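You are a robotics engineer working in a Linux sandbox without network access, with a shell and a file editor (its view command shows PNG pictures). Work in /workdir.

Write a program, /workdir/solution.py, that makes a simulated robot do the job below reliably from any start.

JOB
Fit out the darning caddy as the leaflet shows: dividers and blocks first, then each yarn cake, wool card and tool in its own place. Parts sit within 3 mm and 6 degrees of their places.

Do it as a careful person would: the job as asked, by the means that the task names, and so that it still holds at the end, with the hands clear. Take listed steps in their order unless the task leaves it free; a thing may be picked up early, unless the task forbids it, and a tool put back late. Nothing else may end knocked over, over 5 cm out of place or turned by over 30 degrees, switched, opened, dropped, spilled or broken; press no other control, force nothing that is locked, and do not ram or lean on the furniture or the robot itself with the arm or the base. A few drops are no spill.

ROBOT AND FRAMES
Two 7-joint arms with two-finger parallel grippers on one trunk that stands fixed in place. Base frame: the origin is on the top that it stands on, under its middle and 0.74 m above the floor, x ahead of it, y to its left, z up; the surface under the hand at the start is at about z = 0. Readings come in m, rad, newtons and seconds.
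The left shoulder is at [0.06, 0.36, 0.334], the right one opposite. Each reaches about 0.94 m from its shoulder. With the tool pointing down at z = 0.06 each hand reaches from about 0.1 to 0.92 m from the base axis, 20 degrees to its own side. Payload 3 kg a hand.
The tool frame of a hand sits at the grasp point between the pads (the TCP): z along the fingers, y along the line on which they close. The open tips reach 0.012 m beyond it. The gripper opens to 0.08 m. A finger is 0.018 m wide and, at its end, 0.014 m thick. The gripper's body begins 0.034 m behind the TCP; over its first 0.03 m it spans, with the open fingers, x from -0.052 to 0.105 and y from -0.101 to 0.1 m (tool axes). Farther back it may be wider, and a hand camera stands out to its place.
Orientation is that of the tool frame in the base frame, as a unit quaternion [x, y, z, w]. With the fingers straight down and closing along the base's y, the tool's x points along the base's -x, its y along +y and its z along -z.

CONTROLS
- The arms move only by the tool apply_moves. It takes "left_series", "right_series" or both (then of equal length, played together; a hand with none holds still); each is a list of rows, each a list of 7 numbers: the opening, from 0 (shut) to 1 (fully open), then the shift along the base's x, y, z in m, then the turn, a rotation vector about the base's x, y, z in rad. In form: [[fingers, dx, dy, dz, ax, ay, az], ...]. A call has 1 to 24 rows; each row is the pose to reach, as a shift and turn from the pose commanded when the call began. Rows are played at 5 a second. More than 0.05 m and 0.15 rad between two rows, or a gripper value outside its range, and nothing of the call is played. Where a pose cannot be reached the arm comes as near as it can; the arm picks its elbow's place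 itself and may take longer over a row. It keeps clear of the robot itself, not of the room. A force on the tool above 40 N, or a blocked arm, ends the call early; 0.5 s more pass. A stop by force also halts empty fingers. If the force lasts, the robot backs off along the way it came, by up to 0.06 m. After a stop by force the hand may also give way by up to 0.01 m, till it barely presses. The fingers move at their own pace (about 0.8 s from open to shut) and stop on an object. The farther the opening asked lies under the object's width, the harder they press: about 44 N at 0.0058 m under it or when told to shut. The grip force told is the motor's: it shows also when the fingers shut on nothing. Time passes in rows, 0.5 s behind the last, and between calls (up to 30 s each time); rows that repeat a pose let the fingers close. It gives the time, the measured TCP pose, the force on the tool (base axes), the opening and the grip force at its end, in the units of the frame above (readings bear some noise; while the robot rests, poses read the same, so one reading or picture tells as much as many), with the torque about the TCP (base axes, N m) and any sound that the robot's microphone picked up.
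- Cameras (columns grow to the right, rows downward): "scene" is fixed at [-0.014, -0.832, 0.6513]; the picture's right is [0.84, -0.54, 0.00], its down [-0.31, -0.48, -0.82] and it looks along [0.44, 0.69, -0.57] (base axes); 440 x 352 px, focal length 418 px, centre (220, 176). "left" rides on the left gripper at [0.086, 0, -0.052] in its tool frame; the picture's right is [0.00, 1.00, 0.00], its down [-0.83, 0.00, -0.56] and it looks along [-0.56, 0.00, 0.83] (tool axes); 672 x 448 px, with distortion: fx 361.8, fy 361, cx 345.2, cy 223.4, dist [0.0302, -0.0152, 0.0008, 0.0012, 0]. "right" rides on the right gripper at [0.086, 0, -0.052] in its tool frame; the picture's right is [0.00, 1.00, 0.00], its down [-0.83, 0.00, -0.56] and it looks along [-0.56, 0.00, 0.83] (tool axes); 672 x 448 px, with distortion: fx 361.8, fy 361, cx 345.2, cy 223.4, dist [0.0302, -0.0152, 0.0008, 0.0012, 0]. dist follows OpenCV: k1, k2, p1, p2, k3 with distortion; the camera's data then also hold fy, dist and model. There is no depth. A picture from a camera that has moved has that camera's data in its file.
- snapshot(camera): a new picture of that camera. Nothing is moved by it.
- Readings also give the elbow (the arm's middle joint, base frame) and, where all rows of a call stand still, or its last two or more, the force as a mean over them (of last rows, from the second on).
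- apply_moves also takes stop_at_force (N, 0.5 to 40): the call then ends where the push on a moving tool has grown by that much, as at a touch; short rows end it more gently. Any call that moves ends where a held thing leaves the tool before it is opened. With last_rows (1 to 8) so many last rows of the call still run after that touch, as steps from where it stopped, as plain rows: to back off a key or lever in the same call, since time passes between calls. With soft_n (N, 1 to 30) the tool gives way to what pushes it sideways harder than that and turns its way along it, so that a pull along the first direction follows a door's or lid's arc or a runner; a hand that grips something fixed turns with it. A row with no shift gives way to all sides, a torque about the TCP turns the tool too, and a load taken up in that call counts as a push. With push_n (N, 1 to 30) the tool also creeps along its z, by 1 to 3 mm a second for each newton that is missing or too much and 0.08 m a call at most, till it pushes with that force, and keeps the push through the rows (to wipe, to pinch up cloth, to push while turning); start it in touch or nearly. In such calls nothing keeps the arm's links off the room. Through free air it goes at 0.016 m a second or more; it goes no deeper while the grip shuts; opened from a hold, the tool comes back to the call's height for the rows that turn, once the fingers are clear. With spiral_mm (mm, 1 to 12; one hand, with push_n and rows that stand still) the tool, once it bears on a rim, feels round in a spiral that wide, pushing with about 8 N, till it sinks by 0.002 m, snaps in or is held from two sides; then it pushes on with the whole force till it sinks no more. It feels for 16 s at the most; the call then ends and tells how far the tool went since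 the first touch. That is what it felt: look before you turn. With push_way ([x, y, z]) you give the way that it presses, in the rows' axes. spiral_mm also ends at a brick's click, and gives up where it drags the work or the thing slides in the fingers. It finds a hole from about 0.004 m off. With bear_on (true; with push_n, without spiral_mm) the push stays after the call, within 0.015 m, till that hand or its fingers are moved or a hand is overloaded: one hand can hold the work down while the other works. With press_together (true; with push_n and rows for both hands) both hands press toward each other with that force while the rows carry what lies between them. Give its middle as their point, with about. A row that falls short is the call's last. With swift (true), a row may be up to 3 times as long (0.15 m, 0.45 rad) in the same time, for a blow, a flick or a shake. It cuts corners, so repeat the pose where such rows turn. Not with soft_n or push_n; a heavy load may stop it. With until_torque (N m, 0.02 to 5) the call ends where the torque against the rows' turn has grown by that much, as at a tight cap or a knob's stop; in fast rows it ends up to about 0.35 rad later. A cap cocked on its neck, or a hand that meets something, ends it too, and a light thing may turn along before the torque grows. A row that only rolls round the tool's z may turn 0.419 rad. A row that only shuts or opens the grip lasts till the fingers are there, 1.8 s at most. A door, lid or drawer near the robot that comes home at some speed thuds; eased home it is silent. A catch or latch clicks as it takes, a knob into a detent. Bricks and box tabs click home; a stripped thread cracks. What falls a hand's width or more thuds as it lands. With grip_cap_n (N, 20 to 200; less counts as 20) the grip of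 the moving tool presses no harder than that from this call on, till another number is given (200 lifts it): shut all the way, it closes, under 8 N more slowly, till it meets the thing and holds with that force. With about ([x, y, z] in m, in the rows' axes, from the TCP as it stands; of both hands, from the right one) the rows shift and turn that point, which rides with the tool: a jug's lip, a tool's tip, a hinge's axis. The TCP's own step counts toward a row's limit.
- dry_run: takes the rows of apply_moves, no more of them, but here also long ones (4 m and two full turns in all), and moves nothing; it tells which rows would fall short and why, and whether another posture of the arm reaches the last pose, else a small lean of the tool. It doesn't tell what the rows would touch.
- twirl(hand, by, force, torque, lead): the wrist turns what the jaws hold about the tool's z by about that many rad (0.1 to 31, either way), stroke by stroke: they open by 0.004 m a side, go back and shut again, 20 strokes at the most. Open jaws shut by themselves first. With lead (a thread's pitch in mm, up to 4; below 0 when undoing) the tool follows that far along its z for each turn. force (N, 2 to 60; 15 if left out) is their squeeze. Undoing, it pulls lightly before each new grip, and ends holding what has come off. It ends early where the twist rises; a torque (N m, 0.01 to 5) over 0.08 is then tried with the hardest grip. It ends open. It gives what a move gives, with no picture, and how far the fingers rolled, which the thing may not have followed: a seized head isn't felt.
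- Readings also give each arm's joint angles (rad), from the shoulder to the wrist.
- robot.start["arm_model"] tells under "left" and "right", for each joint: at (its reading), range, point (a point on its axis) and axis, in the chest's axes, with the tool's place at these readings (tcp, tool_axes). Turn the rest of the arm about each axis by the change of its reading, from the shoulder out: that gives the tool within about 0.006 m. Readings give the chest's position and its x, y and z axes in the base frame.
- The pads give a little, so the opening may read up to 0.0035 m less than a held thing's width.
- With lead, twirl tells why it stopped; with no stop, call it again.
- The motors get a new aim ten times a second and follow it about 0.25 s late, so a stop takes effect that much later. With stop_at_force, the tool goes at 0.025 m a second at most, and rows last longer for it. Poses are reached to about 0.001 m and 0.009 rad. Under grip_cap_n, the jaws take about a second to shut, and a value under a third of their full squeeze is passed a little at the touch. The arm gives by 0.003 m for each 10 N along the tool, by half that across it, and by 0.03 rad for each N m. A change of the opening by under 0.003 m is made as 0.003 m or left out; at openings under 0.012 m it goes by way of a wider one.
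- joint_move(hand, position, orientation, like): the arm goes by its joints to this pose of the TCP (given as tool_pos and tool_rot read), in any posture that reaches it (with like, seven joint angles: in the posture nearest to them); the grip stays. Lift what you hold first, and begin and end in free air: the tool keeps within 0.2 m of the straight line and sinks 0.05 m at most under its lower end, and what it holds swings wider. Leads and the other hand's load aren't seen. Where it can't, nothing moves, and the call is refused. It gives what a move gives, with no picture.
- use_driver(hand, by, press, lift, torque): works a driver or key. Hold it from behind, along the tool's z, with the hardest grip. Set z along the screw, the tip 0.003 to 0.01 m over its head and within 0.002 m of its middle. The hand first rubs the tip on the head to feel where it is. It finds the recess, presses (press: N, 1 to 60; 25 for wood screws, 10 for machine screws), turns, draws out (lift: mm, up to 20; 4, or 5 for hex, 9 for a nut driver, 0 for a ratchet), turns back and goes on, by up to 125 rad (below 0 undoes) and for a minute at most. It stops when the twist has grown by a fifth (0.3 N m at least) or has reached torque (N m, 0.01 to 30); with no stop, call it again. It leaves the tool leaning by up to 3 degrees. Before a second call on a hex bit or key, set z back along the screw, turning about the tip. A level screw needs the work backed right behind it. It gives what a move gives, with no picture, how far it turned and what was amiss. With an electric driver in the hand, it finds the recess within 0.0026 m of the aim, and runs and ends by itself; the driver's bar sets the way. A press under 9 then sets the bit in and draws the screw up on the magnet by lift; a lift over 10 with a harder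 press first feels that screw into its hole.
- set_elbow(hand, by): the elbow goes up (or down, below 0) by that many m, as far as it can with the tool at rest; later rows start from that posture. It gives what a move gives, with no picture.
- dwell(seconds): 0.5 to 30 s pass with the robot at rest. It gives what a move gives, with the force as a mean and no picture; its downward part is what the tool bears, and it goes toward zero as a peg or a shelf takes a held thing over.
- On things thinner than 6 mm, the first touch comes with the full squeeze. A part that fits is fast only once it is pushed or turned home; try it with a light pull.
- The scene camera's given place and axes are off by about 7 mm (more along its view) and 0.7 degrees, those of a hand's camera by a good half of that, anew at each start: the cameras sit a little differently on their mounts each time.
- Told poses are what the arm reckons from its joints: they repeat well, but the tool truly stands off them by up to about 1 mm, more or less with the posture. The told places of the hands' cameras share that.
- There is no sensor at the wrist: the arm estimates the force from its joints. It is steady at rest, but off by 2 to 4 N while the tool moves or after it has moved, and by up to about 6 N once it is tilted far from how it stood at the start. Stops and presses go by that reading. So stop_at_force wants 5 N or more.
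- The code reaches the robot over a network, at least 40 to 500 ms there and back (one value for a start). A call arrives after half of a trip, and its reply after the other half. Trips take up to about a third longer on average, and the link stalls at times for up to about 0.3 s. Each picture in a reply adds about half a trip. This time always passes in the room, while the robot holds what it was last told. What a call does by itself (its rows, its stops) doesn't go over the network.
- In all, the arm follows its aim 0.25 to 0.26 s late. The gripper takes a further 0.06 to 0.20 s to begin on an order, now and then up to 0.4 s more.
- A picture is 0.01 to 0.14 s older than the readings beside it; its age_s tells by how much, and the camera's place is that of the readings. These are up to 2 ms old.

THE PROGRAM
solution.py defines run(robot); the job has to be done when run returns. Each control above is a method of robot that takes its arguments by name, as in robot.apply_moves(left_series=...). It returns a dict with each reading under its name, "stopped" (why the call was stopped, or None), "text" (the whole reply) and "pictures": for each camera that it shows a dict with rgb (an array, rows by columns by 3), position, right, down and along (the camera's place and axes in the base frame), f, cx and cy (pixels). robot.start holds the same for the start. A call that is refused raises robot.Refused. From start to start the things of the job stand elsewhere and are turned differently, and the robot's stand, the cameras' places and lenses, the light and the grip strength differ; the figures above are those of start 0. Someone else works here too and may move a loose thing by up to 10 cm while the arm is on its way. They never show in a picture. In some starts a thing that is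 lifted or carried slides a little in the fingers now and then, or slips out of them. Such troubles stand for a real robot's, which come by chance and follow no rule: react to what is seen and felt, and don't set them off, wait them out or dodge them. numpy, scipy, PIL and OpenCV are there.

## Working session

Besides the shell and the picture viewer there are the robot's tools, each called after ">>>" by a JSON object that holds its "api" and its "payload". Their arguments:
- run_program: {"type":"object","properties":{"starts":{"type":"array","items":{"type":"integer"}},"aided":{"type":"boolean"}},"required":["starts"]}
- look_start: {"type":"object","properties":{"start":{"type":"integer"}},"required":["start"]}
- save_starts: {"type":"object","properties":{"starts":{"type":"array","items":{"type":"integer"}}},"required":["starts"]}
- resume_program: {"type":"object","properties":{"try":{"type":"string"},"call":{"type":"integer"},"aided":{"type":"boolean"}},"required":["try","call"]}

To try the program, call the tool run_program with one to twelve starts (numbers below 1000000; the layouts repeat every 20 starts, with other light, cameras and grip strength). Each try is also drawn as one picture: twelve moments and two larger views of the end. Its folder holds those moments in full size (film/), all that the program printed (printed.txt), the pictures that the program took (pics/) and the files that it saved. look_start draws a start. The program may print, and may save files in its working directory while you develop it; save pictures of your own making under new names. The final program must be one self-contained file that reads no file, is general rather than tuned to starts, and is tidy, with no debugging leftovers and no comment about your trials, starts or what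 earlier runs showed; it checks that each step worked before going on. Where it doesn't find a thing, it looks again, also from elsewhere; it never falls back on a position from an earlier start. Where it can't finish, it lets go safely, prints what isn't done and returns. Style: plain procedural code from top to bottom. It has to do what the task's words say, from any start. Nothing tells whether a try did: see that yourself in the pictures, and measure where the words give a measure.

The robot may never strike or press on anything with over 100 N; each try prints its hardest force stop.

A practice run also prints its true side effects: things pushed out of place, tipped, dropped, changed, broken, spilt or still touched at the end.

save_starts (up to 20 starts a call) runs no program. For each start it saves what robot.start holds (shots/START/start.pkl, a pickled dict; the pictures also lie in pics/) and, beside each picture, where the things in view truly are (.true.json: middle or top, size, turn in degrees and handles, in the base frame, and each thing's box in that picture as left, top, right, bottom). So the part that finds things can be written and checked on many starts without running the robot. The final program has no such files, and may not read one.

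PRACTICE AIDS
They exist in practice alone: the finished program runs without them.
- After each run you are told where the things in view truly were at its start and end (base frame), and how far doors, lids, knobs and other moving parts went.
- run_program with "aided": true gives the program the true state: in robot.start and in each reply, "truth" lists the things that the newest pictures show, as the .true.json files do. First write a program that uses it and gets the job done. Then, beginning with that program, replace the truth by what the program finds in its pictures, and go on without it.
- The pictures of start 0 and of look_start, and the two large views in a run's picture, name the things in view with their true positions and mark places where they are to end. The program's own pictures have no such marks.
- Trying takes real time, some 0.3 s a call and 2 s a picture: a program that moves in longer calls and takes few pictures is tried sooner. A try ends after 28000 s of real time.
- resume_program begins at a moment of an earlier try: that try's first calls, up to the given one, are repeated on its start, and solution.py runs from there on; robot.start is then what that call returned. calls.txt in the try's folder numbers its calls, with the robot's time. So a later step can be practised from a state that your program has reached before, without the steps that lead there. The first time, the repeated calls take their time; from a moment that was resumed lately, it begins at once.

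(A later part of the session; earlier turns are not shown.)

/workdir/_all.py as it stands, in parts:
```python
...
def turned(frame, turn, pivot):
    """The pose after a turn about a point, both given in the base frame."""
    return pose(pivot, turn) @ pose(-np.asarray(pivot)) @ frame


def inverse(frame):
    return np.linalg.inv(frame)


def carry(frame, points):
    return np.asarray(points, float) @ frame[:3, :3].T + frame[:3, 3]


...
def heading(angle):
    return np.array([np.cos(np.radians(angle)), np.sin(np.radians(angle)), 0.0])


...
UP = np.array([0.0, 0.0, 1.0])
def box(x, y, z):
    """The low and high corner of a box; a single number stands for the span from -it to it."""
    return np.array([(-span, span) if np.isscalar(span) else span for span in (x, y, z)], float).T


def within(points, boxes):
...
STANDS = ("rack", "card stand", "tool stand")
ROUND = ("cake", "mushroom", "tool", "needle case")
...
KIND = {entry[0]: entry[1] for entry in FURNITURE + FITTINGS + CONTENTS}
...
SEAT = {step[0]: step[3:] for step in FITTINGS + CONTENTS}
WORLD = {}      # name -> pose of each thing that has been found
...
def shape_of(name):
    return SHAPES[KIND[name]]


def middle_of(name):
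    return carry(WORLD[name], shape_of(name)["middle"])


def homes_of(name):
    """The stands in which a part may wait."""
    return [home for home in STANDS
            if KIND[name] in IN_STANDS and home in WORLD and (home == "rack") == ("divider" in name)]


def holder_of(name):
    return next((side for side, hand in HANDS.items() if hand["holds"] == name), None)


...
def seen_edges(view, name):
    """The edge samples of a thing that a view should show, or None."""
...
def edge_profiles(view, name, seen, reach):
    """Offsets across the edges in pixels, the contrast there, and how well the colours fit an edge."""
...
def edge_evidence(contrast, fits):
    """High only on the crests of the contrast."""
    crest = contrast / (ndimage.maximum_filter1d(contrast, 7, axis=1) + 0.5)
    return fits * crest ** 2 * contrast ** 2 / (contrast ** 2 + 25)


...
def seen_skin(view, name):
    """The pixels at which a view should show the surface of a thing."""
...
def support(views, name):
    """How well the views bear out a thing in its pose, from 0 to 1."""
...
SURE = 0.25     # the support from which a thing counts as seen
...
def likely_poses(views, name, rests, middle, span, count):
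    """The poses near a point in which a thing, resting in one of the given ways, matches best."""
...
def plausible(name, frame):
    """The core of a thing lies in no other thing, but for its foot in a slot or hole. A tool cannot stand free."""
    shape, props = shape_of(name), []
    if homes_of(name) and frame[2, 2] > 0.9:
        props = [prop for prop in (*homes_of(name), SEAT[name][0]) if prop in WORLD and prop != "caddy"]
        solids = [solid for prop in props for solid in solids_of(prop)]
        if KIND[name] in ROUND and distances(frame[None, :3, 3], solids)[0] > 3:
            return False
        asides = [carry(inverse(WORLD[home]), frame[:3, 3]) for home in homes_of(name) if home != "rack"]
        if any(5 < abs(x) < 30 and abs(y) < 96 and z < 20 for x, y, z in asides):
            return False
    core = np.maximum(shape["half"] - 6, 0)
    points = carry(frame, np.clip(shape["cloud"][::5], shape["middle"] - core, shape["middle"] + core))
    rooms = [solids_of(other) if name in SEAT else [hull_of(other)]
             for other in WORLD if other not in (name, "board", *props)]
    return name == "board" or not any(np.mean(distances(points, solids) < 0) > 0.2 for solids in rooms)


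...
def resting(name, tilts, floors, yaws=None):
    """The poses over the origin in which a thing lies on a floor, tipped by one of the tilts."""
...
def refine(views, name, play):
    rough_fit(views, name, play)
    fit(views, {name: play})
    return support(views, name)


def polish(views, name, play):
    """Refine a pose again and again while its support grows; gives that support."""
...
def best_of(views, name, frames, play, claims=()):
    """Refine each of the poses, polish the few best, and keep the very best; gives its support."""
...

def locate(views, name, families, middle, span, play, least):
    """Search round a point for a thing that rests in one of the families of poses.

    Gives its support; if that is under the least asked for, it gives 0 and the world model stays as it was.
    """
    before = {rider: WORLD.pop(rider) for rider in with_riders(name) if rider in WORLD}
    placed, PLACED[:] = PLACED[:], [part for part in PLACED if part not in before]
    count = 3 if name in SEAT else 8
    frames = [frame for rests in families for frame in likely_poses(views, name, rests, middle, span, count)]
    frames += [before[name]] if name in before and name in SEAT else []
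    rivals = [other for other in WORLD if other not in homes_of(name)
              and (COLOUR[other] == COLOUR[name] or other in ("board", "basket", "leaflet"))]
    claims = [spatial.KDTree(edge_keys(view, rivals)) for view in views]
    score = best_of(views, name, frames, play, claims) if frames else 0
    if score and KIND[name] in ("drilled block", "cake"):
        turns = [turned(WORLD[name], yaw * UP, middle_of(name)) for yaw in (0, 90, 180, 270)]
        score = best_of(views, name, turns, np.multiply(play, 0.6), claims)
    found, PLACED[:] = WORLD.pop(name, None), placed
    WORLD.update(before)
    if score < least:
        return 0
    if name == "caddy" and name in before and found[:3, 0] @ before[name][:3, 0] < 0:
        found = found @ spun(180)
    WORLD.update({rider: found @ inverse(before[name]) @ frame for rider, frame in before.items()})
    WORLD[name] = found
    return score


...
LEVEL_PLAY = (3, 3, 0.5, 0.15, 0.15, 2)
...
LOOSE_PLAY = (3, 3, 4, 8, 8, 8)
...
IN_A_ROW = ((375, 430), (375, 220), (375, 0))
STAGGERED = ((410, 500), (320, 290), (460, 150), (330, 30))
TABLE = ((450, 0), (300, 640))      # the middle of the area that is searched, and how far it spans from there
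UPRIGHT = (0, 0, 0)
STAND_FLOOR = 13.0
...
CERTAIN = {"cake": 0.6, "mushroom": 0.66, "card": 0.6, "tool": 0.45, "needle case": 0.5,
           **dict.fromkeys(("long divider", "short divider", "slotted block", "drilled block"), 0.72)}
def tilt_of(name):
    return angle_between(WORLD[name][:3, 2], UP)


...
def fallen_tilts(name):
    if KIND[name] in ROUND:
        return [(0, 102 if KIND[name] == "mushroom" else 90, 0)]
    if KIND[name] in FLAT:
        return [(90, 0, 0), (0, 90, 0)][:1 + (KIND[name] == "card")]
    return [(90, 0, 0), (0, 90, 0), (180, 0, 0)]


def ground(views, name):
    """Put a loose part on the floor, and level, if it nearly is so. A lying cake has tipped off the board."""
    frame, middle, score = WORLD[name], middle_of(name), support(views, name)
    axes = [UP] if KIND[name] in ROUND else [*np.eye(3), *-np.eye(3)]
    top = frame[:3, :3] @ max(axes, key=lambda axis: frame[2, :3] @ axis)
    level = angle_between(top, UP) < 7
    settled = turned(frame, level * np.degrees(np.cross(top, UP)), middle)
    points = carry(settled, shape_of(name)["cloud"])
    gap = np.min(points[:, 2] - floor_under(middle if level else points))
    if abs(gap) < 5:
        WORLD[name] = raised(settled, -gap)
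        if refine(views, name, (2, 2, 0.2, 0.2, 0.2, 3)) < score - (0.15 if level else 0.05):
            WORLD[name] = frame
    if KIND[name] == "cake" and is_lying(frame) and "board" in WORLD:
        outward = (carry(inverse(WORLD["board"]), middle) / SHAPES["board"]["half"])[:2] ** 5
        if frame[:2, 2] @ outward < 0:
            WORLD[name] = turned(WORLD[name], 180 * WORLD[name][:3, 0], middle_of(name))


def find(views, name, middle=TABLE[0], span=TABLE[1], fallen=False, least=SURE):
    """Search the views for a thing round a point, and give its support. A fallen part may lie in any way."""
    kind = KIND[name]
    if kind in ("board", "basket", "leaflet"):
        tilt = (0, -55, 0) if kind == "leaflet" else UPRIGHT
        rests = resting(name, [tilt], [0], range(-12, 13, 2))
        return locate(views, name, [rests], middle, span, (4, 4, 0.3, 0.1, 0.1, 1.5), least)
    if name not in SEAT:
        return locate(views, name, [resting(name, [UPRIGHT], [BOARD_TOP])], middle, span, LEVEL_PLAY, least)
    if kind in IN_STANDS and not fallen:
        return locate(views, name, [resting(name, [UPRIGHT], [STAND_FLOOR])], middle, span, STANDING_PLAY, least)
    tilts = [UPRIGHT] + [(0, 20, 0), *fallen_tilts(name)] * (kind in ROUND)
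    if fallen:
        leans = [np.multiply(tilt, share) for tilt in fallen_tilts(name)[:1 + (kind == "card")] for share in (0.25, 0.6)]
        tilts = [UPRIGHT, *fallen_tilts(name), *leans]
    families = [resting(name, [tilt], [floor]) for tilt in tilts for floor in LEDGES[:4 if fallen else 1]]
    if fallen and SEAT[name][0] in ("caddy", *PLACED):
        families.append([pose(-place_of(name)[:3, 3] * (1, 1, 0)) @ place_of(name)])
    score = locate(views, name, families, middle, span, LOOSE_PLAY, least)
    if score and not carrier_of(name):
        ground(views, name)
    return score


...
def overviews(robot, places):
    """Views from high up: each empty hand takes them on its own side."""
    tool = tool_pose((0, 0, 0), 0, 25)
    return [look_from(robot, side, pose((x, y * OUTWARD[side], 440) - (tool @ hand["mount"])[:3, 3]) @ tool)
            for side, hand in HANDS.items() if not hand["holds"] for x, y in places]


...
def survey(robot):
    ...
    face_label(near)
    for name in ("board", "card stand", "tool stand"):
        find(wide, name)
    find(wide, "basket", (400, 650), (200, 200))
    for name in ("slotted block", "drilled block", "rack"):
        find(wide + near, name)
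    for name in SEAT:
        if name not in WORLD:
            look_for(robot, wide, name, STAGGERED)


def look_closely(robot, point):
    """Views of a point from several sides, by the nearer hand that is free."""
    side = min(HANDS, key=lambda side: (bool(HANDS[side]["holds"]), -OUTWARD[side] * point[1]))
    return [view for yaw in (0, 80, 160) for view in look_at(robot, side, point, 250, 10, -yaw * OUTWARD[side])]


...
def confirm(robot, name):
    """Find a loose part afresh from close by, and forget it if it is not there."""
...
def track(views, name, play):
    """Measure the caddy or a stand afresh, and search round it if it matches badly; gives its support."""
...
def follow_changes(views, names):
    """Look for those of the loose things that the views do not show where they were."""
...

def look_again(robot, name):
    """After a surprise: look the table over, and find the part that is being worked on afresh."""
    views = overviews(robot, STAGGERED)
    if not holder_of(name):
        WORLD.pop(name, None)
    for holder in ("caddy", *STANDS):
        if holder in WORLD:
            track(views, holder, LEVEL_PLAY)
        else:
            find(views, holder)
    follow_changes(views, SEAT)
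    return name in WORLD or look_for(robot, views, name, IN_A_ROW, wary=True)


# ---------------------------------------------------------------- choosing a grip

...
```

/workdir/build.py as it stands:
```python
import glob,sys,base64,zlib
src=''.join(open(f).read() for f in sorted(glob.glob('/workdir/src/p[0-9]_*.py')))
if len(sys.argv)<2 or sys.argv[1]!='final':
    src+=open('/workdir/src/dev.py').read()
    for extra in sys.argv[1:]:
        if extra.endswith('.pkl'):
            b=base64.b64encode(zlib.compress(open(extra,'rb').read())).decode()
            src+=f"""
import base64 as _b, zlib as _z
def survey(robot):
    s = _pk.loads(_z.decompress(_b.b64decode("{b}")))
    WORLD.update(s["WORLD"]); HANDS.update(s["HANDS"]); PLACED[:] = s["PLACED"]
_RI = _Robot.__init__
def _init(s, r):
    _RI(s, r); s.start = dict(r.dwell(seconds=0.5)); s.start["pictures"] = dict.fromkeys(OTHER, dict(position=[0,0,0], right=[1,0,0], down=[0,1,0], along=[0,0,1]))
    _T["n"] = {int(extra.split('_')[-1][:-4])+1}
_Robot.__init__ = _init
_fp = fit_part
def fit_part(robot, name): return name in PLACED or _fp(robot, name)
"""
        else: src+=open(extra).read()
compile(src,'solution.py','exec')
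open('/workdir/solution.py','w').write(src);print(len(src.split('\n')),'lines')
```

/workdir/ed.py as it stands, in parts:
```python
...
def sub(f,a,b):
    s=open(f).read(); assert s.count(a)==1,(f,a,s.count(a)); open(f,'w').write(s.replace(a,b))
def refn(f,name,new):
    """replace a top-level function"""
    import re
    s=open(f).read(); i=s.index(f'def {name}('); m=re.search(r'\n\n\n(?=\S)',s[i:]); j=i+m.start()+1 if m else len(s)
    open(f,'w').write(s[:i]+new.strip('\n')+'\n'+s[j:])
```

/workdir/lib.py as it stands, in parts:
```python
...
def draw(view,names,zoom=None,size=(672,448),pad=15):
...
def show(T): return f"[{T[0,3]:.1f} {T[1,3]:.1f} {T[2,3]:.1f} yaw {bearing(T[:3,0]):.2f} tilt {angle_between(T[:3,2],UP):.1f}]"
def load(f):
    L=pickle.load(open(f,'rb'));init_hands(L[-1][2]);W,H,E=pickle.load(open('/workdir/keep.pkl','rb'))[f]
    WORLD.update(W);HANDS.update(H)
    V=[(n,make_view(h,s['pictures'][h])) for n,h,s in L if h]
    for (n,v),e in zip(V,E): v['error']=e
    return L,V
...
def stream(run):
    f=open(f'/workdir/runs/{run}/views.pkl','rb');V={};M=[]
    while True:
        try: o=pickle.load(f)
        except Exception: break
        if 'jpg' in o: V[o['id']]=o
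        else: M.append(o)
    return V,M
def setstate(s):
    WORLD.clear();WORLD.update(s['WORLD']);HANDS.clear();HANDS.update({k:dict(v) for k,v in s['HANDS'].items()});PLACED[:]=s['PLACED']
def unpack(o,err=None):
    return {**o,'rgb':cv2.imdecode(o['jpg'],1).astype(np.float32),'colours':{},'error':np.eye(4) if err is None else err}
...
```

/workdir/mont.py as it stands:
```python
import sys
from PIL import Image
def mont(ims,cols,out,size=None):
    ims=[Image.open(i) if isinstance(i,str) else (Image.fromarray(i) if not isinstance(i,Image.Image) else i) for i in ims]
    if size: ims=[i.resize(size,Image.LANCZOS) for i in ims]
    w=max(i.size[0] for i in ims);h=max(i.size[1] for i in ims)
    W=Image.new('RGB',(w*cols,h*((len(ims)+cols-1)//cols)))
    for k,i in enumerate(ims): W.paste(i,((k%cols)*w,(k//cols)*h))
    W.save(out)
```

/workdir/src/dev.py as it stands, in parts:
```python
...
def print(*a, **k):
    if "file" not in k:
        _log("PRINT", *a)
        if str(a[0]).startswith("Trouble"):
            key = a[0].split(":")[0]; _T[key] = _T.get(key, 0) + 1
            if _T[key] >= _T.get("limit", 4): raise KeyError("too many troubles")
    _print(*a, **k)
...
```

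```bash
cd /workdir && grep -n "" runs/043_start175/trace.txt | sed -n '/PART drilled/,$p' | cut -c1-330 | head -90; ls runs/043_start175
```

```text
96:[239 402s] PART drilled block
97:[244 413s] PLAN drilled block [499.7 -79.8 9.1 yaw -0.2 tilt 0.0] right cost 0.8 open 80.0 rel 72.0 drop 0 final True grip [0.0, 0.0, 44.0] pitch 0 take [521.0, 33.0, 53.0, 12.0, 0.0, 0.0] leave [377.0, 46.0, 61.0, -1.0, 0.0, -0.0]
98:[247 417s]   still drilled block True [500.0 -78.9 9.3 yaw -0.2 tilt 0.1] v70 s=0.93
99:[250 422s]   shut 58.4 [1.4, -0.3, 1.4]
100:[251 424s]   took op 58.4
101:[251 424s]   rim 48
102:[252 426s]   reply apply_moves stopped in row 10 (right hand): the held thing left the tool; the commanded pose is now the measured one
103:[252 426s] PRINT Trouble with the drilled block: the drilled block slipped out of the fingers.
104:[281 477s]   find drilled block True [606.7 -213.6 -0.1 yaw 89.0 tilt 0.0] 0.47 v 71 8
105:[281 477s]   find drilled block True [638.5 -222.8 29.0 yaw -92.3 tilt 82.7] 0.65 v 71 8
106:[303 550s]   find drilled block True [635.8 -222.7 35.1 yaw -92.3 tilt 84.9] 0.69 v 71 14
107:[315 596s]   find drilled block True [639.9 -220.8 21.8 yaw -90.3 tilt 50.6] 0.58 v 85 3
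108:[315 596s] NOTE confirm drilled block True [623.0, -220.0, 36.0] tilt 51 
109:[315 596s] NOTE again drilled block True [623.0, -220.0, 36.0] tilt 51 
110:[315 596s] PRINT Trouble with the drilled block: neither hand can take the drilled block as it lies.
111:[342 672s]   find drilled block True [604.0 -255.6 6.1 yaw -97.9 tilt 9.7] 0.47 v 88 8
112:[342 672s]   find drilled block True [340.6 -73.0 87.0 yaw -89.6 tilt 84.2] 0.56 v 88 8
113:[364 745s]   find drilled block True [295.1 245.7 50.9 yaw 122.5 tilt 95.5] 0.56 v 88 14
114:[376 793s]   find drilled block False   v 102 3
115:[376 793s] NOTE confirm drilled block False   
116:[376 793s] NOTE again drilled block False   
117:[376 793s] PRINT Trouble with the drilled block: the drilled block is not to be found.
118:[404 857s]   find drilled block True [587.2 -220.3 3.6 yaw -6.7 tilt 23.3] 0.57 v 105 8
119:[404 857s]   find drilled block True [617.3 -219.0 18.8 yaw -92.1 tilt 22.8] 0.61 v 105 8
120:[426 930s]   find drilled block True [615.8 -221.3 19.7 yaw -91.2 tilt 21.4] 0.63 v 105 14
121:[438 976s]   find drilled block True [645.0 -220.9 27.9 yaw -90.4 tilt 57.4] 0.66 v 119 3
122:[438 976s] NOTE confirm drilled block True [627.0, -221.0, 40.0] tilt 57 
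123:[438 976s] NOTE again drilled block True [627.0, -221.0, 40.0] tilt 57 
124:[438 976s] PRINT Trouble with the drilled block: neither hand can take the drilled block as it lies.
125:[438 976s] Traceback (most recent call last):
126:  File "solution.py", line 2008, in fit_part
127:    move_part(robot, name)
128:    ~~~~~~~~~^^^^^^^^^^^^^
129:  File "solution.py", line 1953, in move_part
130:    MISSES.append(choose_plan(robot, name))
131:                  ~~~~~~~~~~~^^^^^^^^^^^^^
132:  File "solution.py", line 2067, in g
133:    r = f(*a, **k)
134:  File "solution.py", line 1682, in choose_plan
135:    raise RuntimeError(f"neither hand can take the {name} as it lies")
136:RuntimeError: neither hand can take the drilled block as it lies
137:
138:During handling of the above exception, another exception occurred:
139:
140:Traceback (most recent call last):
141:  File "solution.py", line 2114, in run
142:    _run(_Robot(robot))
143:    ~~~~^^^^^^^^^^^^^^^
144:  File "solution.py", line 2036, in run
145:    fit_all(robot)
146:    ~~~~~~~^^^^^^^
147:  File "solution.py", line 2020, in fit_all
148:    if all(fit_part(robot, step[0]) for step in FITTINGS):
149:       ~~~^^^^^^^^^^^^^^^^^^^^^^^^^^^^^^^^^^^^^^^^^^^^^^^
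150:  File "solution.py", line 2020, in <genexpr>
151:    if all(fit_part(robot, step[0]) for step in FITTINGS):
152:           ~~~~~~~~^^^^^^^^^^^^^^^^
153:  File "solution.py", line 2067, in g
154:    r = f(*a, **k)
155:  File "solution.py", line 2010, in fit_part
156:    print(f"Trouble with the {name}: {error}.")
157:    ~~~~~^^^^^^^^^^^^^^^^^^^^^^^^^^^^^^^^^^^^^^
158:  File "solution.py", line 2109, in print
159:    if _T[key] >= _T.get("limit", 4): raise KeyError("too many troubles")
160:                                      ^^^^^^^^^^^^^^^^^^^^^^^^^^^^^^^^^^^
161:KeyError: 'too many troubles'
162:
163:[438 976s] END cpu 463 MB 276
calls.txt
film
film.png
pics
printed.txt
solution.py
state_102.pkl
state_149.pkl
state_199.pkl
state_239.pkl
state_315.pkl
state_376.pkl
state_438.pkl
state_58.pkl
trace.txt
views.pkl
```

View /workdir/runs/043_start175/film.png

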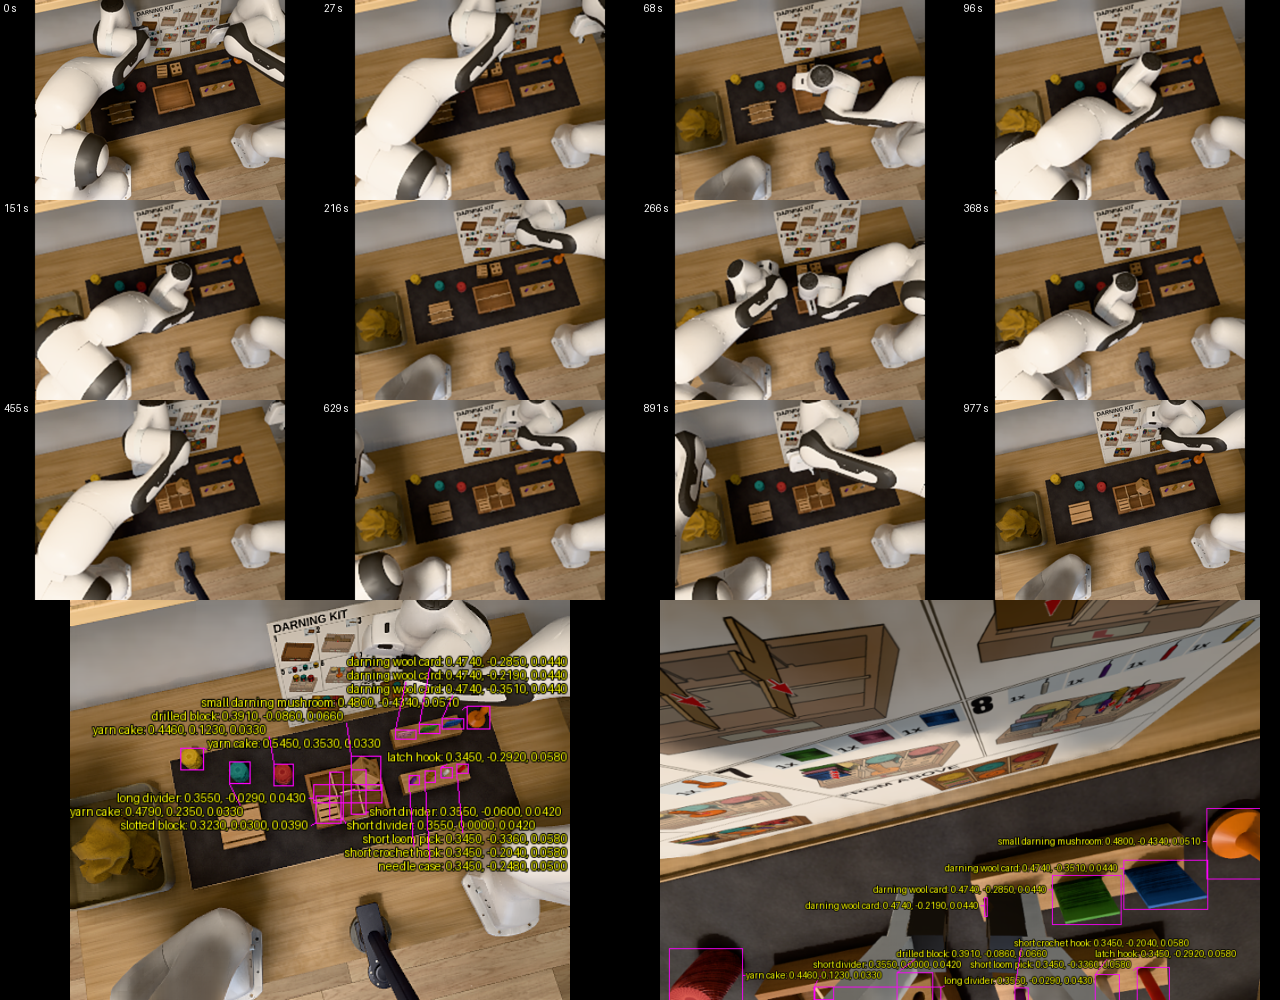

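```bash
cd /workdir && cat lib.py sv.py && python3 sv.py 043_start175 72 73 74 77 78 87
```

```text
import glob,pickle,time,sys
_src=''.join(open(f).read() for f in sorted(glob.glob('/workdir/src/p[0-9]_*.py')))
open('/workdir/_all.py','w').write(_src)
exec(compile(_src,'/workdir/_all.py','exec'))
from mont import mont
np.set_printoptions(precision=2,suppress=True,linewidth=200)
def tool_from(r,s):
    T=pose(1000*np.array(r[s+'_tool_pos']));T[:3,:3]=Rotation.from_quat(r[s+'_tool_rot']).as_matrix();return T
def init_hands(start):
    WORLD.clear();PLACED.clear()
    for s in('left','right'):
        T=tool_from(start,s)
        HANDS[s]=dict(tool=pose((0,0,2000)),opening=80,holds=None,fix=np.eye(4),gains=np.ones(3),mount=inverse(T)@told_camera(start['pictures'][s]))
def draw(view,names,zoom=None,size=(672,448),pad=15):
    pts=[(n,seen_edges(view,n)) for n in names if n in WORLD];pts=[s['pixels'] for n,s in pts if s]
    im=np.clip(view['rgb'],0,255).astype(np.uint8)
    lo=np.zeros(2,int);hi=np.array(im.shape[1::-1])
    if zoom:
        z=[seen_edges(view,n) for n in zoom if n in WORLD];z=[s['pixels'] for s in z if s]
        if z:
            z=np.vstack(z);c=(z.min(0)+z.max(0))/2;h=np.ptp(z,axis=0)/2+pad;h=np.array(size)*max(h/size);h=h/max(1,max(2*h/hi))
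            c=np.clip(c,h,hi-h);lo=np.maximum(c-h,0).astype(int);hi=(c+h).astype(int)
    c=im[lo[1]:hi[1],lo[0]:hi[0]];k=np.array(size)/c.shape[1::-1]
    im=cv2.resize(c,size,interpolation=cv2.INTER_CUBIC)
    for p in pts:
        for a in (p-lo+0.5)*k-0.5:
            cv2.circle(im,(int(round(a[0])),int(round(a[1]))),1 if k[0]>2.5 else 0,(0,255,0),-1)
    return im[::-1,::-1].copy()
def show(T): return f"[{T[0,3]:.1f} {T[1,3]:.1f} {T[2,3]:.1f} yaw {bearing(T[:3,0]):.2f} tilt {angle_between(T[:3,2],UP):.1f}]"
def load(f):
    L=pickle.load(open(f,'rb'));init_hands(L[-1][2]);W,H,E=pickle.load(open('/workdir/keep.pkl','rb'))[f]
    WORLD.update(W);HANDS.update(H)
    V=[(n,make_view(h,s['pictures'][h])) for n,h,s in L if h]
    for (n,v),e in zip(V,E): v['error']=e
    return L,V
def plane_pic(view,origin,u,w,size,res):
    """picture in the plane origin+u*col*res+w*row*res"""
    P=np.vstack([np.column_stack([np.array(u)*res,np.array(w)*res,origin]),[0,0,1]])
    H=view['lens']@inverse(camera_of(view))[:3]@P
    return np.clip(cv2.warpPerspective(view['rgb'],H,size,flags=cv2.INTER_CUBIC|cv2.WARP_INVERSE_MAP),0,255).astype(np.uint8)
def stream(run):
    f=open(f'/workdir/runs/{run}/views.pkl','rb');V={};M=[]
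    while True:
        try: o=pickle.load(f)
        except Exception: break
        if 'jpg' in o: V[o['id']]=o
        else: M.append(o)
    return V,M
def setstate(s):
    WORLD.clear();WORLD.update(s['WORLD']);HANDS.clear();HANDS.update({k:dict(v) for k,v in s['HANDS'].items()});PLACED[:]=s['PLACED']
def unpack(o,err=None):
    return {**o,'rgb':cv2.imdecode(o['jpg'],1).astype(np.float32),'colours':{},'error':np.eye(4) if err is None else err}
def at_mark(V,M,vid):
    m=next(m for m in M if m['ids'] and vid in m['ids']);setstate(m)
    return m,[unpack(V[i],m['errors'].get(i)) for i in m['ids']]
from lib import *
run=sys.argv[1];V,M=stream(run);out=[]
for a in sys.argv[2:]:
    m,vs=at_mark(V,M,int(a));name=m['tag'].split(' ',1)[1]
    out+=[draw(v,[name,SEAT[name][0]],[name],size=(420,300),pad=40) for v in vs]
mont(out,4,'v/a.png',(420,300))Traceback (most recent call last):
  File "/workdir/sv.py", line 4, in <module>
    m,vs=at_mark(V,M,int(a));name=m['tag'].split(' ',1)[1]
         ~~~~~~~^^^^^^^^^^^^
  File "/workdir/lib.py", line 54, in at_mark
    m=next(m for m in M if m['ids'] and vid in m['ids']);setstate(m)
StopIteration
```

View /workdir/v/a.png

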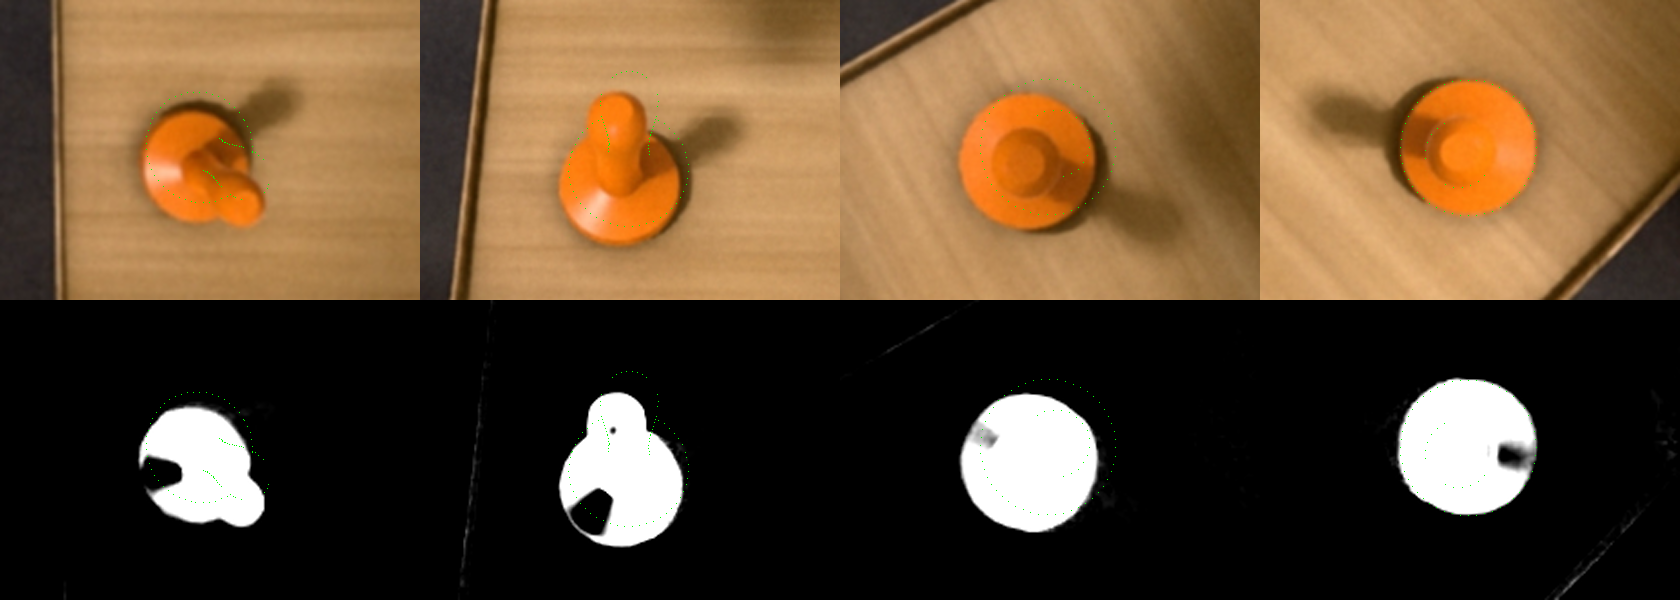

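```bash
cd /workdir && cat > t1.py <<'E'
from lib import *
V,M=stream('043_start175')
setstate(V[85]['before'])
out=[]
for i in (73,74,77,78,85,86):
    v=unpack(V[i]); out.append(draw(v,['caddy','drilled block','leaflet']))
mont(out,3,'v/a.png',(560,373))
E
python3 t1.py
```

```text
(no output)
```

View /workdir/v/a.png

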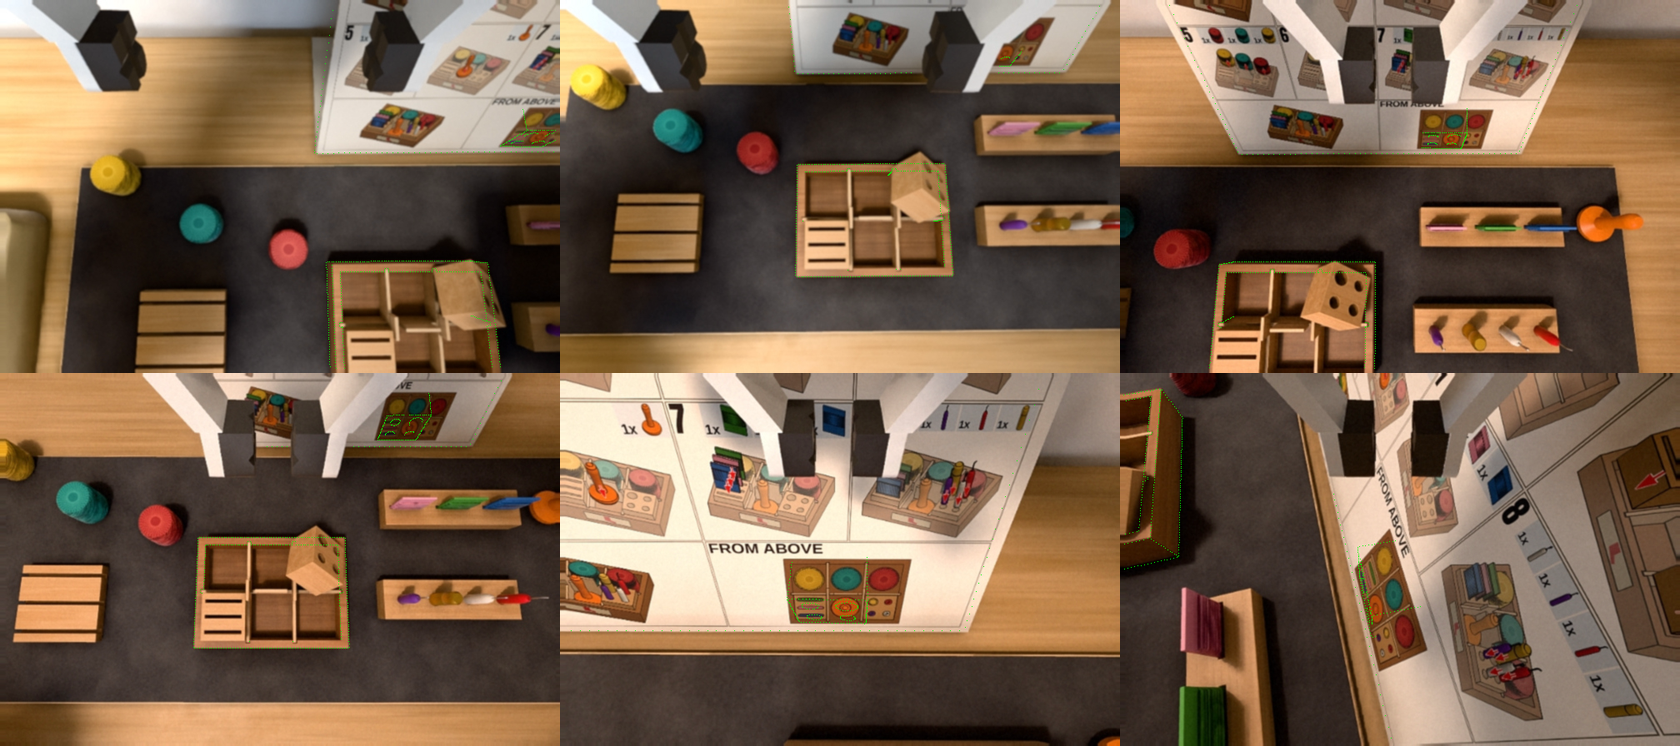

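```bash
cd /workdir && cp -r src src_bak5 && cat ed.py drop.py late.py first5.py one.py shift.py && cat > t1.py <<'E'
from lib import *
V,M=stream('043_start175')
setstate(V[79]['before'])
name='drilled block'
WORLD.pop(name,None)
views=[unpack(V[i]) for i in range(71,79)]
print([round(support([v],'caddy'),2) for v in views])
def tumbles():
    return [t*heading(a) for t in (22,45,68,90) for a in np.arange(0,180,180/round(8*np.sin(np.radians(t))))]
T=tumbles();print(len(T))
t=time.time()
res=[]
for tilt in T:
  for floor in (15,35):
    rests=resting(name,[tilt],[floor])
    fr=likely_poses(views,name,rests,(400,-90),(80,80),1)
    for f in fr:
        t1=time.time()
        WORLD[name]=f;s=refine(views,name,LOOSE_PLAY);res.append((s,tuple(tilt.round()),floor,WORLD[name],middle_of(name),time.time()-t1));del WORLD[name]
print(time.time()-t,sum(r[-1] for r in res))
for r in sorted(res,key=lambda r:-r[0])[:10]: print(round(r[0],2),np.array(r[1]),r[2],show(r[3]),r[4])
E
python3 t1.py
```

```text
p1,p2,p3,p4,p5=['/workdir/src/'+n for n in('p1_shapes.py','p2_vision.py','p3_motion.py','p4_survey.py','p5_job.py')]
dev='/workdir/src/dev.py'
def sub(f,a,b):
    s=open(f).read(); assert s.count(a)==1,(f,a,s.count(a)); open(f,'w').write(s.replace(a,b))
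def refn(f,name,new):
    """replace a top-level function"""
    import re
    s=open(f).read(); i=s.index(f'def {name}('); m=re.search(r'\n\n\n(?=\S)',s[i:]); j=i+m.start()+1 if m else len(s)
    open(f,'w').write(s[:i]+new.strip('\n')+'\n'+s[j:])

def _truth_near(name):
    ts = [t for t in _T.get("truth", []) if isinstance(t, dict) and KIND[name].split()[-1] in t["name"].replace("hook", "tool").replace("pick", "tool")]
    if not ts or name not in WORLD: return ""
    t = min(ts, key=lambda t: length(1000 * np.array(t["centre"]) - middle_of(name)))
    return f"truth d={_r(1000 * np.array(t['centre']) - middle_of(name), 0)} tilt {t['tilt']}"
_T["truth_near"] = _truth_near
_T["limit"] = 5
_D = {"done": set(), "rng": None}
_insert = insert
def insert(robot, name, plan):
    if _D["rng"] is None: _D["rng"] = np.random.default_rng(int(abs(HANDS["left"]["fix"][0, 3]) * 1e4))
    rng = _D["rng"]
    if name not in _D["done"] and rng.random() < _T.get("share", {}).get(KIND[name], 0):
        side = plan["side"]; hand = HANDS[side]
        way = route(side, raised(seat_of(name, plan["goal"]), 52) @ inverse(hand["grasp"]))
        make_way(robot, side, way); way = route(side, raised(seat_of(name, plan['goal']), 52) @ inverse(hand['grasp']))
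        u = rng.random()
        k = 0 if u < 0.5 else int(rng.integers(1, 5)) if u < 0.85 else int(rng.integers(4, max(5, len(way) - 4)))
        _D["done"].add(name); _log("NOTE drop at row", k, "of", len(way), _r(way[k][:3, 3], 0))
        if k: play(robot, side, way[:k])
        hand["fingers"] = min(80, hand["width"] + 8); hand["holds"] = None
        play(robot, side, [hand["aim"]] * 2 + way[k:k + 2]); rest(robot); hand["fingers"] = 0
        raise RuntimeError(f"the {name} was dropped for a test")
    _D["done"].add(name)
    _insert(robot, name, plan)
_T["share"] = {"card": 0.55, "tool": 0.45, "needle case": 0.5, "mushroom": 0.5, "cake": 0.15}
_T["share"] = {"long divider": 0.8, "short divider": 0.6, "slotted block": 0.5, "drilled block": 0.5}
CONTENTS = []
_fp1 = fit_part
def fit_part(robot, name):
    todo = name not in PLACED
    r = _fp1(robot, name)
    if todo: raise KeyError("enough")
    return r

_T["limit"] = 6
_S = {"rng": None, "done": set()}
def _rng():
    if _S["rng"] is None: _S["rng"] = np.random.default_rng(int(abs(HANDS["left"]["fix"][0, 3]) * 1e4))
    return _S["rng"]
def _mislead(name, most, turn):
    rng = _rng(); known = dict(WORLD); riders = with_riders(name)
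    for _ in range(60):
        change = (*(rng.uniform(12, most) * heading(rng.uniform(0, 360))), 0, 0, rng.uniform(-turn, turn))
        nudge(name, frame_of(name), np.array(change))
        pts = carry(WORLD[name], shape_of(name)["cloud"][::3])
        if floor_under(pts).min() > 0 and distances(pts, [s for o in WORLD if o not in riders + ["board"] for s in solids_of(o)]).min() > 6:
            return _log("NOTE mislead", name, _r(change, 0))
        WORLD.update(known)
_cp = choose_plan
def choose_plan(robot, name):
    rng = _rng()
    if name not in _S["done"]:
        _S["done"].add(name); home = carrier_of(name)
        if not home and rng.random() < 0.25: _mislead(name, 100, 40)
        if home and rng.random() < 0.15: _mislead(home, 100, 15)
        others = [o for o in SEAT if o in WORLD and o not in PLACED and o != name and not carrier_of(o)]
        if others and rng.random() < 0.15: _mislead(others[rng.integers(len(others))], 100, 40)
        if rng.random() < 0.2: _mislead("caddy", 60, 10)
    return _cp(robot, name)
[np.float64(0.0), np.float64(0.81), np.float64(0.8), np.float64(0.84), np.float64(0.0), np.float64(0.84), np.float64(0.78), np.float64(0.88)]
24
26.3129403591156 7.884576320648193
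0.93 [23. 39.  0.] 15 [384.8 -70.8 52.0 yaw -10.38 tilt 45.5] [390.91 -85.24  67.42]
0.93 [23. 39.  0.] 35 [384.8 -70.8 52.0 yaw -10.37 tilt 45.5] [390.91 -85.23  67.44]
0.93 [39. 22.  0.] 35 [384.8 -70.8 52.0 yaw -10.37 tilt 45.5] [390.91 -85.23  67.44]
0.8 [90.  0.  0.] 15 [323.2 -43.6 41.0 yaw -179.87 tilt 96.6] [323.22 -21.72  38.45]
0.78 [-22.  39.   0.] 15 [384.5 -71.6 51.7 yaw -119.35 tilt 45.2] [389.91 -86.28  67.25]
0.77 [-39.  22.   0.] 35 [383.4 -71.4 51.9 yaw -120.02 tilt 45.9] [389.18 -86.07  67.23]
0.74 [-22.  39.   0.] 35 [384.8 -68.9 55.6 yaw -120.79 tilt 46.9] [390.23 -83.99  70.64]
0.62 [15. 66.  0.] 15 [343.6 -32.1 46.8 yaw -144.97 tilt 76.8] [322.16 -31.72  51.81]
0.61 [-83.  34.   0.] 35 [318.9 -48.7 65.9 yaw -1.40 tilt 94.6] [318.85 -26.79  64.17]
0.61 [15. 66.  0.] 35 [342.6 -29.0 65.4 yaw -142.19 tilt 75.2] [321.36 -28.13  71.02]
```

```bash
cd /workdir && cat > t1.py <<'E'
from lib import *
def counts(views,name):
    e=[]
    for view in views:
        seen=seen_edges(view,name)
        if seen and len(seen_skin(view,name)): e.append(edge_evidence(*edge_profiles(view, name, seen, 3)[1:])[:, 4:9].max(axis=1))
    e=np.concatenate(e);return len(e),e.mean(),(e-0.5).sum()
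def test(views,name):
    f=WORLD[name];m=middle_of(name);res=[]
    for turn in Rotation.create_group("O").as_rotvec(degrees=True):
        WORLD[name]=turned(f,f[:3,:3]@turn,m)
        s=refine(views,name,np.multiply(LOOSE_PLAY,.6));s=polish(views,name,np.multiply(LOOSE_PLAY,.6))
        res.append((s,turn,*counts(views,name)))
    WORLD[name]=f
    for r in sorted(res,key=lambda r:-r[0])[:9]: print('  %.3f'%r[0],r[1].round(),r[2],'%.3f %.0f'%r[3:])
V,M=stream('043_start175')
setstate(V[79]['before'])
name='drilled block'
WORLD.pop(name,None)
views=[unpack(V[i]) for i in range(71,79)]
WORLD[name]=likely_poses(views,name,resting(name,[(23,39,0)],[15]),(400,-90),(80,80),1)[0]
print(refine(views,name,LOOSE_PLAY));test(views,name)
m=next(m for m in M if m['tag']=='survey');setstate(m)
views=[unpack(V[i],m['errors'].get(i)) for i in range(0,6)]
for name in('drilled block','slotted block'): print(name);test(views,name)
E
python3 t1.py
```

```text
0.9273786589930355
  0.927 [0. 0. 0.] 1283 0.933 556
  0.877 [  0.   0. 180.] 1283 0.882 491
  0.804 [  0. 180.   0.] 1215 0.809 375
  0.802 [180.   0.   0.] 1216 0.807 373
  0.774 [  0.   0. -90.] 1286 0.779 359
  0.711 [127. 127.   0.] 1216 0.715 262
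  0.709 [ 0.  0. 90.] 1294 0.714 277
  0.708 [ 127. -127.   -0.] 1213 0.713 258
  0.603 [90.  0.  0.] 1155 0.607 124
drilled block
  0.956 [0. 0. 0.] 1180 0.963 546
  0.872 [  0.   0. 180.] 1181 0.878 447
  0.826 [  0. 180.   0.] 1054 0.832 350
  0.818 [180.   0.   0.] 1051 0.825 341
  0.716 [-90.   0.   0.] 837 0.723 187
  0.715 [  0. 127. 127.] 842 0.722 187
  0.690 [90.  0.  0.] 876 0.696 172
  0.682 [  -0.  127. -127.] 856 0.688 161
  0.676 [ 69. -69. -69.] 550 0.686 102
slotted block
  0.953 [0. 0. 0.] 1108 0.960 510
  0.953 [  0.   0. 180.] 1108 0.960 510
  0.778 [180.   0.   0.] 956 0.785 272
  0.778 [  0. 180.   0.] 956 0.784 272
  0.693 [127.   0. 127.] 829 0.700 166
  0.692 [ 0. 90.  0.] 828 0.699 165
  0.677 [  -0.  127. -127.] 644 0.685 119
  0.675 [90.  0.  0.] 640 0.684 118
  0.659 [ 127. -127.   -0.] 970 0.665 160
```

```bash
cd /workdir && cat > t1.py <<'E'
from ed import *
sub(p2,'''    if score and KIND[name] in ("drilled block", "cake"):
        turns = [turned(WORLD[name], yaw * UP, middle_of(name)) for yaw in (0, 90, 180, 270)]
        score = best_of(views, name, turns, np.multiply(play, 0.6), claims)
''','''    if score and KIND[name] in ("slotted block", "drilled block", "cake"):
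        score = best_of(views, name, lookalikes(name), np.multiply(play, 0.6), claims)
''')
sub(p2,'''def locate(views, name''','''def lookalikes(name):
    """The poses in which a cake or a block has nearly the outline that it has now."""
    if KIND[name] == "cake":
        turns = np.outer((0, 90, 180, 270), UP)
    else:
        turns = Rotation.create_group("O").as_rotvec(degrees=True) @ WORLD[name][:3, :3].T
    return [turned(WORLD[name], turn, middle_of(name)) for turn in turns]


def locate(views, name''')
sub(p2,'''    shape, props = shape_of(name), []
''','''    shape, props = shape_of(name), []
    if name in SEAT and "leaflet" in WORLD:
        points = carry(inverse(WORLD["leaflet"]) @ frame, shape["cloud"][::5])
        if np.mean(within(points, [box((0, 323), 210, (-300, -4))])) > 0.05:
            return False
''')
sub(p2,'''"""The core of a thing lies in no other thing, but for its foot in a slot or hole. A tool cannot stand free."""''',
'''"""A thing lies neither behind the leaflet nor in another, but for its foot in a slot. A tool cannot stand free."""''')
sub(p4,'''def ground(views, name):''','''def tumbled_tilts():
    """Tilts about all level axes, some 22 degrees apart."""
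    return [tilt * heading(axis) for tilt, count in ((22, 3), (45, 6), (68, 7), (90, 8), (112, 7))
            for axis in np.arange(count) * 180 / count]


def ground(views, name):''')
sub(p4,'''    if fallen:
        leans =''','''    if fallen and kind not in ROUND and max(span) <= NEARBY[0]:
        tilts = [UPRIGHT, *fallen_tilts(name), *tumbled_tilts()]
    elif fallen:
        leans =''')
sub(p4,'''UPRIGHT = (0, 0, 0)''','''NEARBY = (110, 110)      # the span of a search that is small enough to try all tilts
UPRIGHT = (0, 0, 0)''')
refn(p4,'look_for','''
def look_for(robot, views, name, more_places, spots=()):
    """Find a part in the views at hand, else by closer looks at its stands, else by more overviews.

    A part that has got lost is searched for most thoroughly round the spots where it may have fallen.
    """
    certain = CERTAIN[KIND[name]]
    least = max(SURE, 0.6 * certain)
    near_home = (middle_of("rack"), (60, 60)) if homes_of(name) == ["rack"] else ()
    score = find(views, name, *near_home)
    for area in [*[(spot, NEARBY) for spot in spots], TABLE]:
        if score < certain:
            score = find(views, name, *area, fallen=True, least=max(score, least)) or score
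    for home in homes_of(name):
        if score < certain:
            closer = look_closely(robot, middle_of(home) + 30 * UP)
            score = find(closer, name, middle_of(home), NEARBY, least=max(score, SURE)) or score
    if score < certain:
        score = find(views + overviews(robot, more_places), name, fallen=True, least=max(score, least)) or score
    if score and (spots or tilt_of(name) > 7 or score < certain):
        confirm(robot, name)
    return name in WORLD
''')
refn(p4,'look_again','''
def look_again(robot, name):
    """After a surprise: look the table over, and find the part that is being worked on afresh."""
    views = overviews(robot, STAGGERED)
    spots = [middle_of(thing) for thing in (name, "caddy") if thing in WORLD]
    if not holder_of(name):
        WORLD.pop(name, None)
    for holder in ("caddy", *STANDS):
        if holder in WORLD:
            track(views, holder, LEVEL_PLAY)
        else:
            find(views, holder)
    follow_changes(views, SEAT)
    return name in WORLD or look_for(robot, views, name, IN_A_ROW, spots)
''')
E
python3 t1.py && python3 - <<'E'
import pickle
s=pickle.load(open('/workdir/runs/043_start175/state_376.pkl','rb'));print(s['WORLD'].keys(),s['PLACED'])
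E
python3 build.py runs/043_start175/state_376.pkl one.py
```

```text
dict_keys(['caddy', 'leaflet', 'board', 'card stand', 'tool stand', 'basket', 'slotted block', 'rack', 'long divider', 'left short divider', 'right short divider', 'teal cake', 'red cake', 'yellow cake', 'mushroom', 'green card', 'pink card', 'blue card', 'latch hook', 'crochet hook', 'loom pick', 'needle case']) ['long divider', 'left short divider', 'right short divider', 'slotted block']
2179 lines
```

>>> {"api": "resume_program", "payload": {"try": "043_start175", "call": 376}}

```text
start 175: the program ran to its end; ended at 978 s after 82 calls; force stops 0; side effects: none; picture: runs/044_start175/film.png
truly, at the start (base frame, m): long divider middle [0.378, 0.26, 0.039], turned -90.0 degrees; short divider middle [0.34, 0.26, 0.038], turned -90.0 degrees; short divider middle [0.302, 0.26, 0.038], turned -90.0 degrees; yarn cake middle [0.545, 0.353, 0.033], turned -23.0 degrees; yarn cake middle [0.479, 0.235, 0.033], turned -23.0 degrees; yarn cake middle [0.446, 0.123, 0.033], turned -161.0 degrees; slotted block middle [0.506, -0.004, 0.031], turned 81.0 degrees; drilled block middle [0.5, -0.08, 0.031], turned -90.0 degrees; small darning mushroom middle [0.48, -0.434, 0.051], turned -154.0 degrees; darning wool card middle [0.474, -0.351, 0.044], turned -90.0 degrees; darning wool card middle [0.474, -0.219, 0.044], turned -90.0 degrees; darning wool card middle [0.474, -0.285, 0.044], turned -90.0 degrees; short loom pick middle [0.345, -0.336, 0.058], turned -90.0 degrees; short crochet hook middle [0.345, -0.204, 0.058], turned -90.0 degrees; latch hook middle [0.345, -0.292, 0.058], turned -90.0 degrees; needle case middle [0.345, -0.248, 0.05], turned -90.0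 degrees
truly, at the end (base frame, m): long divider middle [0.355, -0.029, 0.043], turned -90.0 degrees; short divider middle [0.355, -0.06, 0.042], turned 0.0 degrees; short divider middle [0.355, 0.0, 0.042], turned 0.0 degrees; yarn cake middle [0.545, 0.353, 0.033], turned -23.0 degrees; yarn cake middle [0.446, 0.123, 0.033], turned -161.0 degrees; slotted block middle [0.323, 0.03, 0.039], turned 90.0 degrees; drilled block middle [0.323, -0.091, 0.039], turned -90.0 degrees; small darning mushroom middle [0.48, -0.434, 0.051], turned -154.0 degrees; darning wool card middle [0.474, -0.351, 0.044], turned -90.0 degrees; darning wool card middle [0.474, -0.219, 0.044], turned -90.0 degrees; darning wool card middle [0.474, -0.285, 0.044], turned -90.0 degrees; short loom pick middle [0.345, -0.336, 0.058], turned -90.0 degrees; short crochet hook middle [0.345, -0.204, 0.058], turned -90.0 degrees; needle case middle [0.345, -0.248, 0.05], turned -90.0 degrees; darning caddy middle [0.355, -0.03, 0.028], turned -90.0 degrees; black project board middle [0.385, -0.03, 0.005], turned -90.0 degrees
^^^^^^^^^^^^^^^^^^
  File "solution.py", line 2046, in <genexpr>
    if all(fit_part(robot, step[0]) for step in FITTINGS):
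           ~~~~~~~~^^^^^^^^^^^^^^^^
  File "solution.py", line 2177, in fit_part
    if todo: raise KeyError("enough")
             ^^^^^^^^^^^^^^^^^^^^^^^^
KeyError: 'enough'
```

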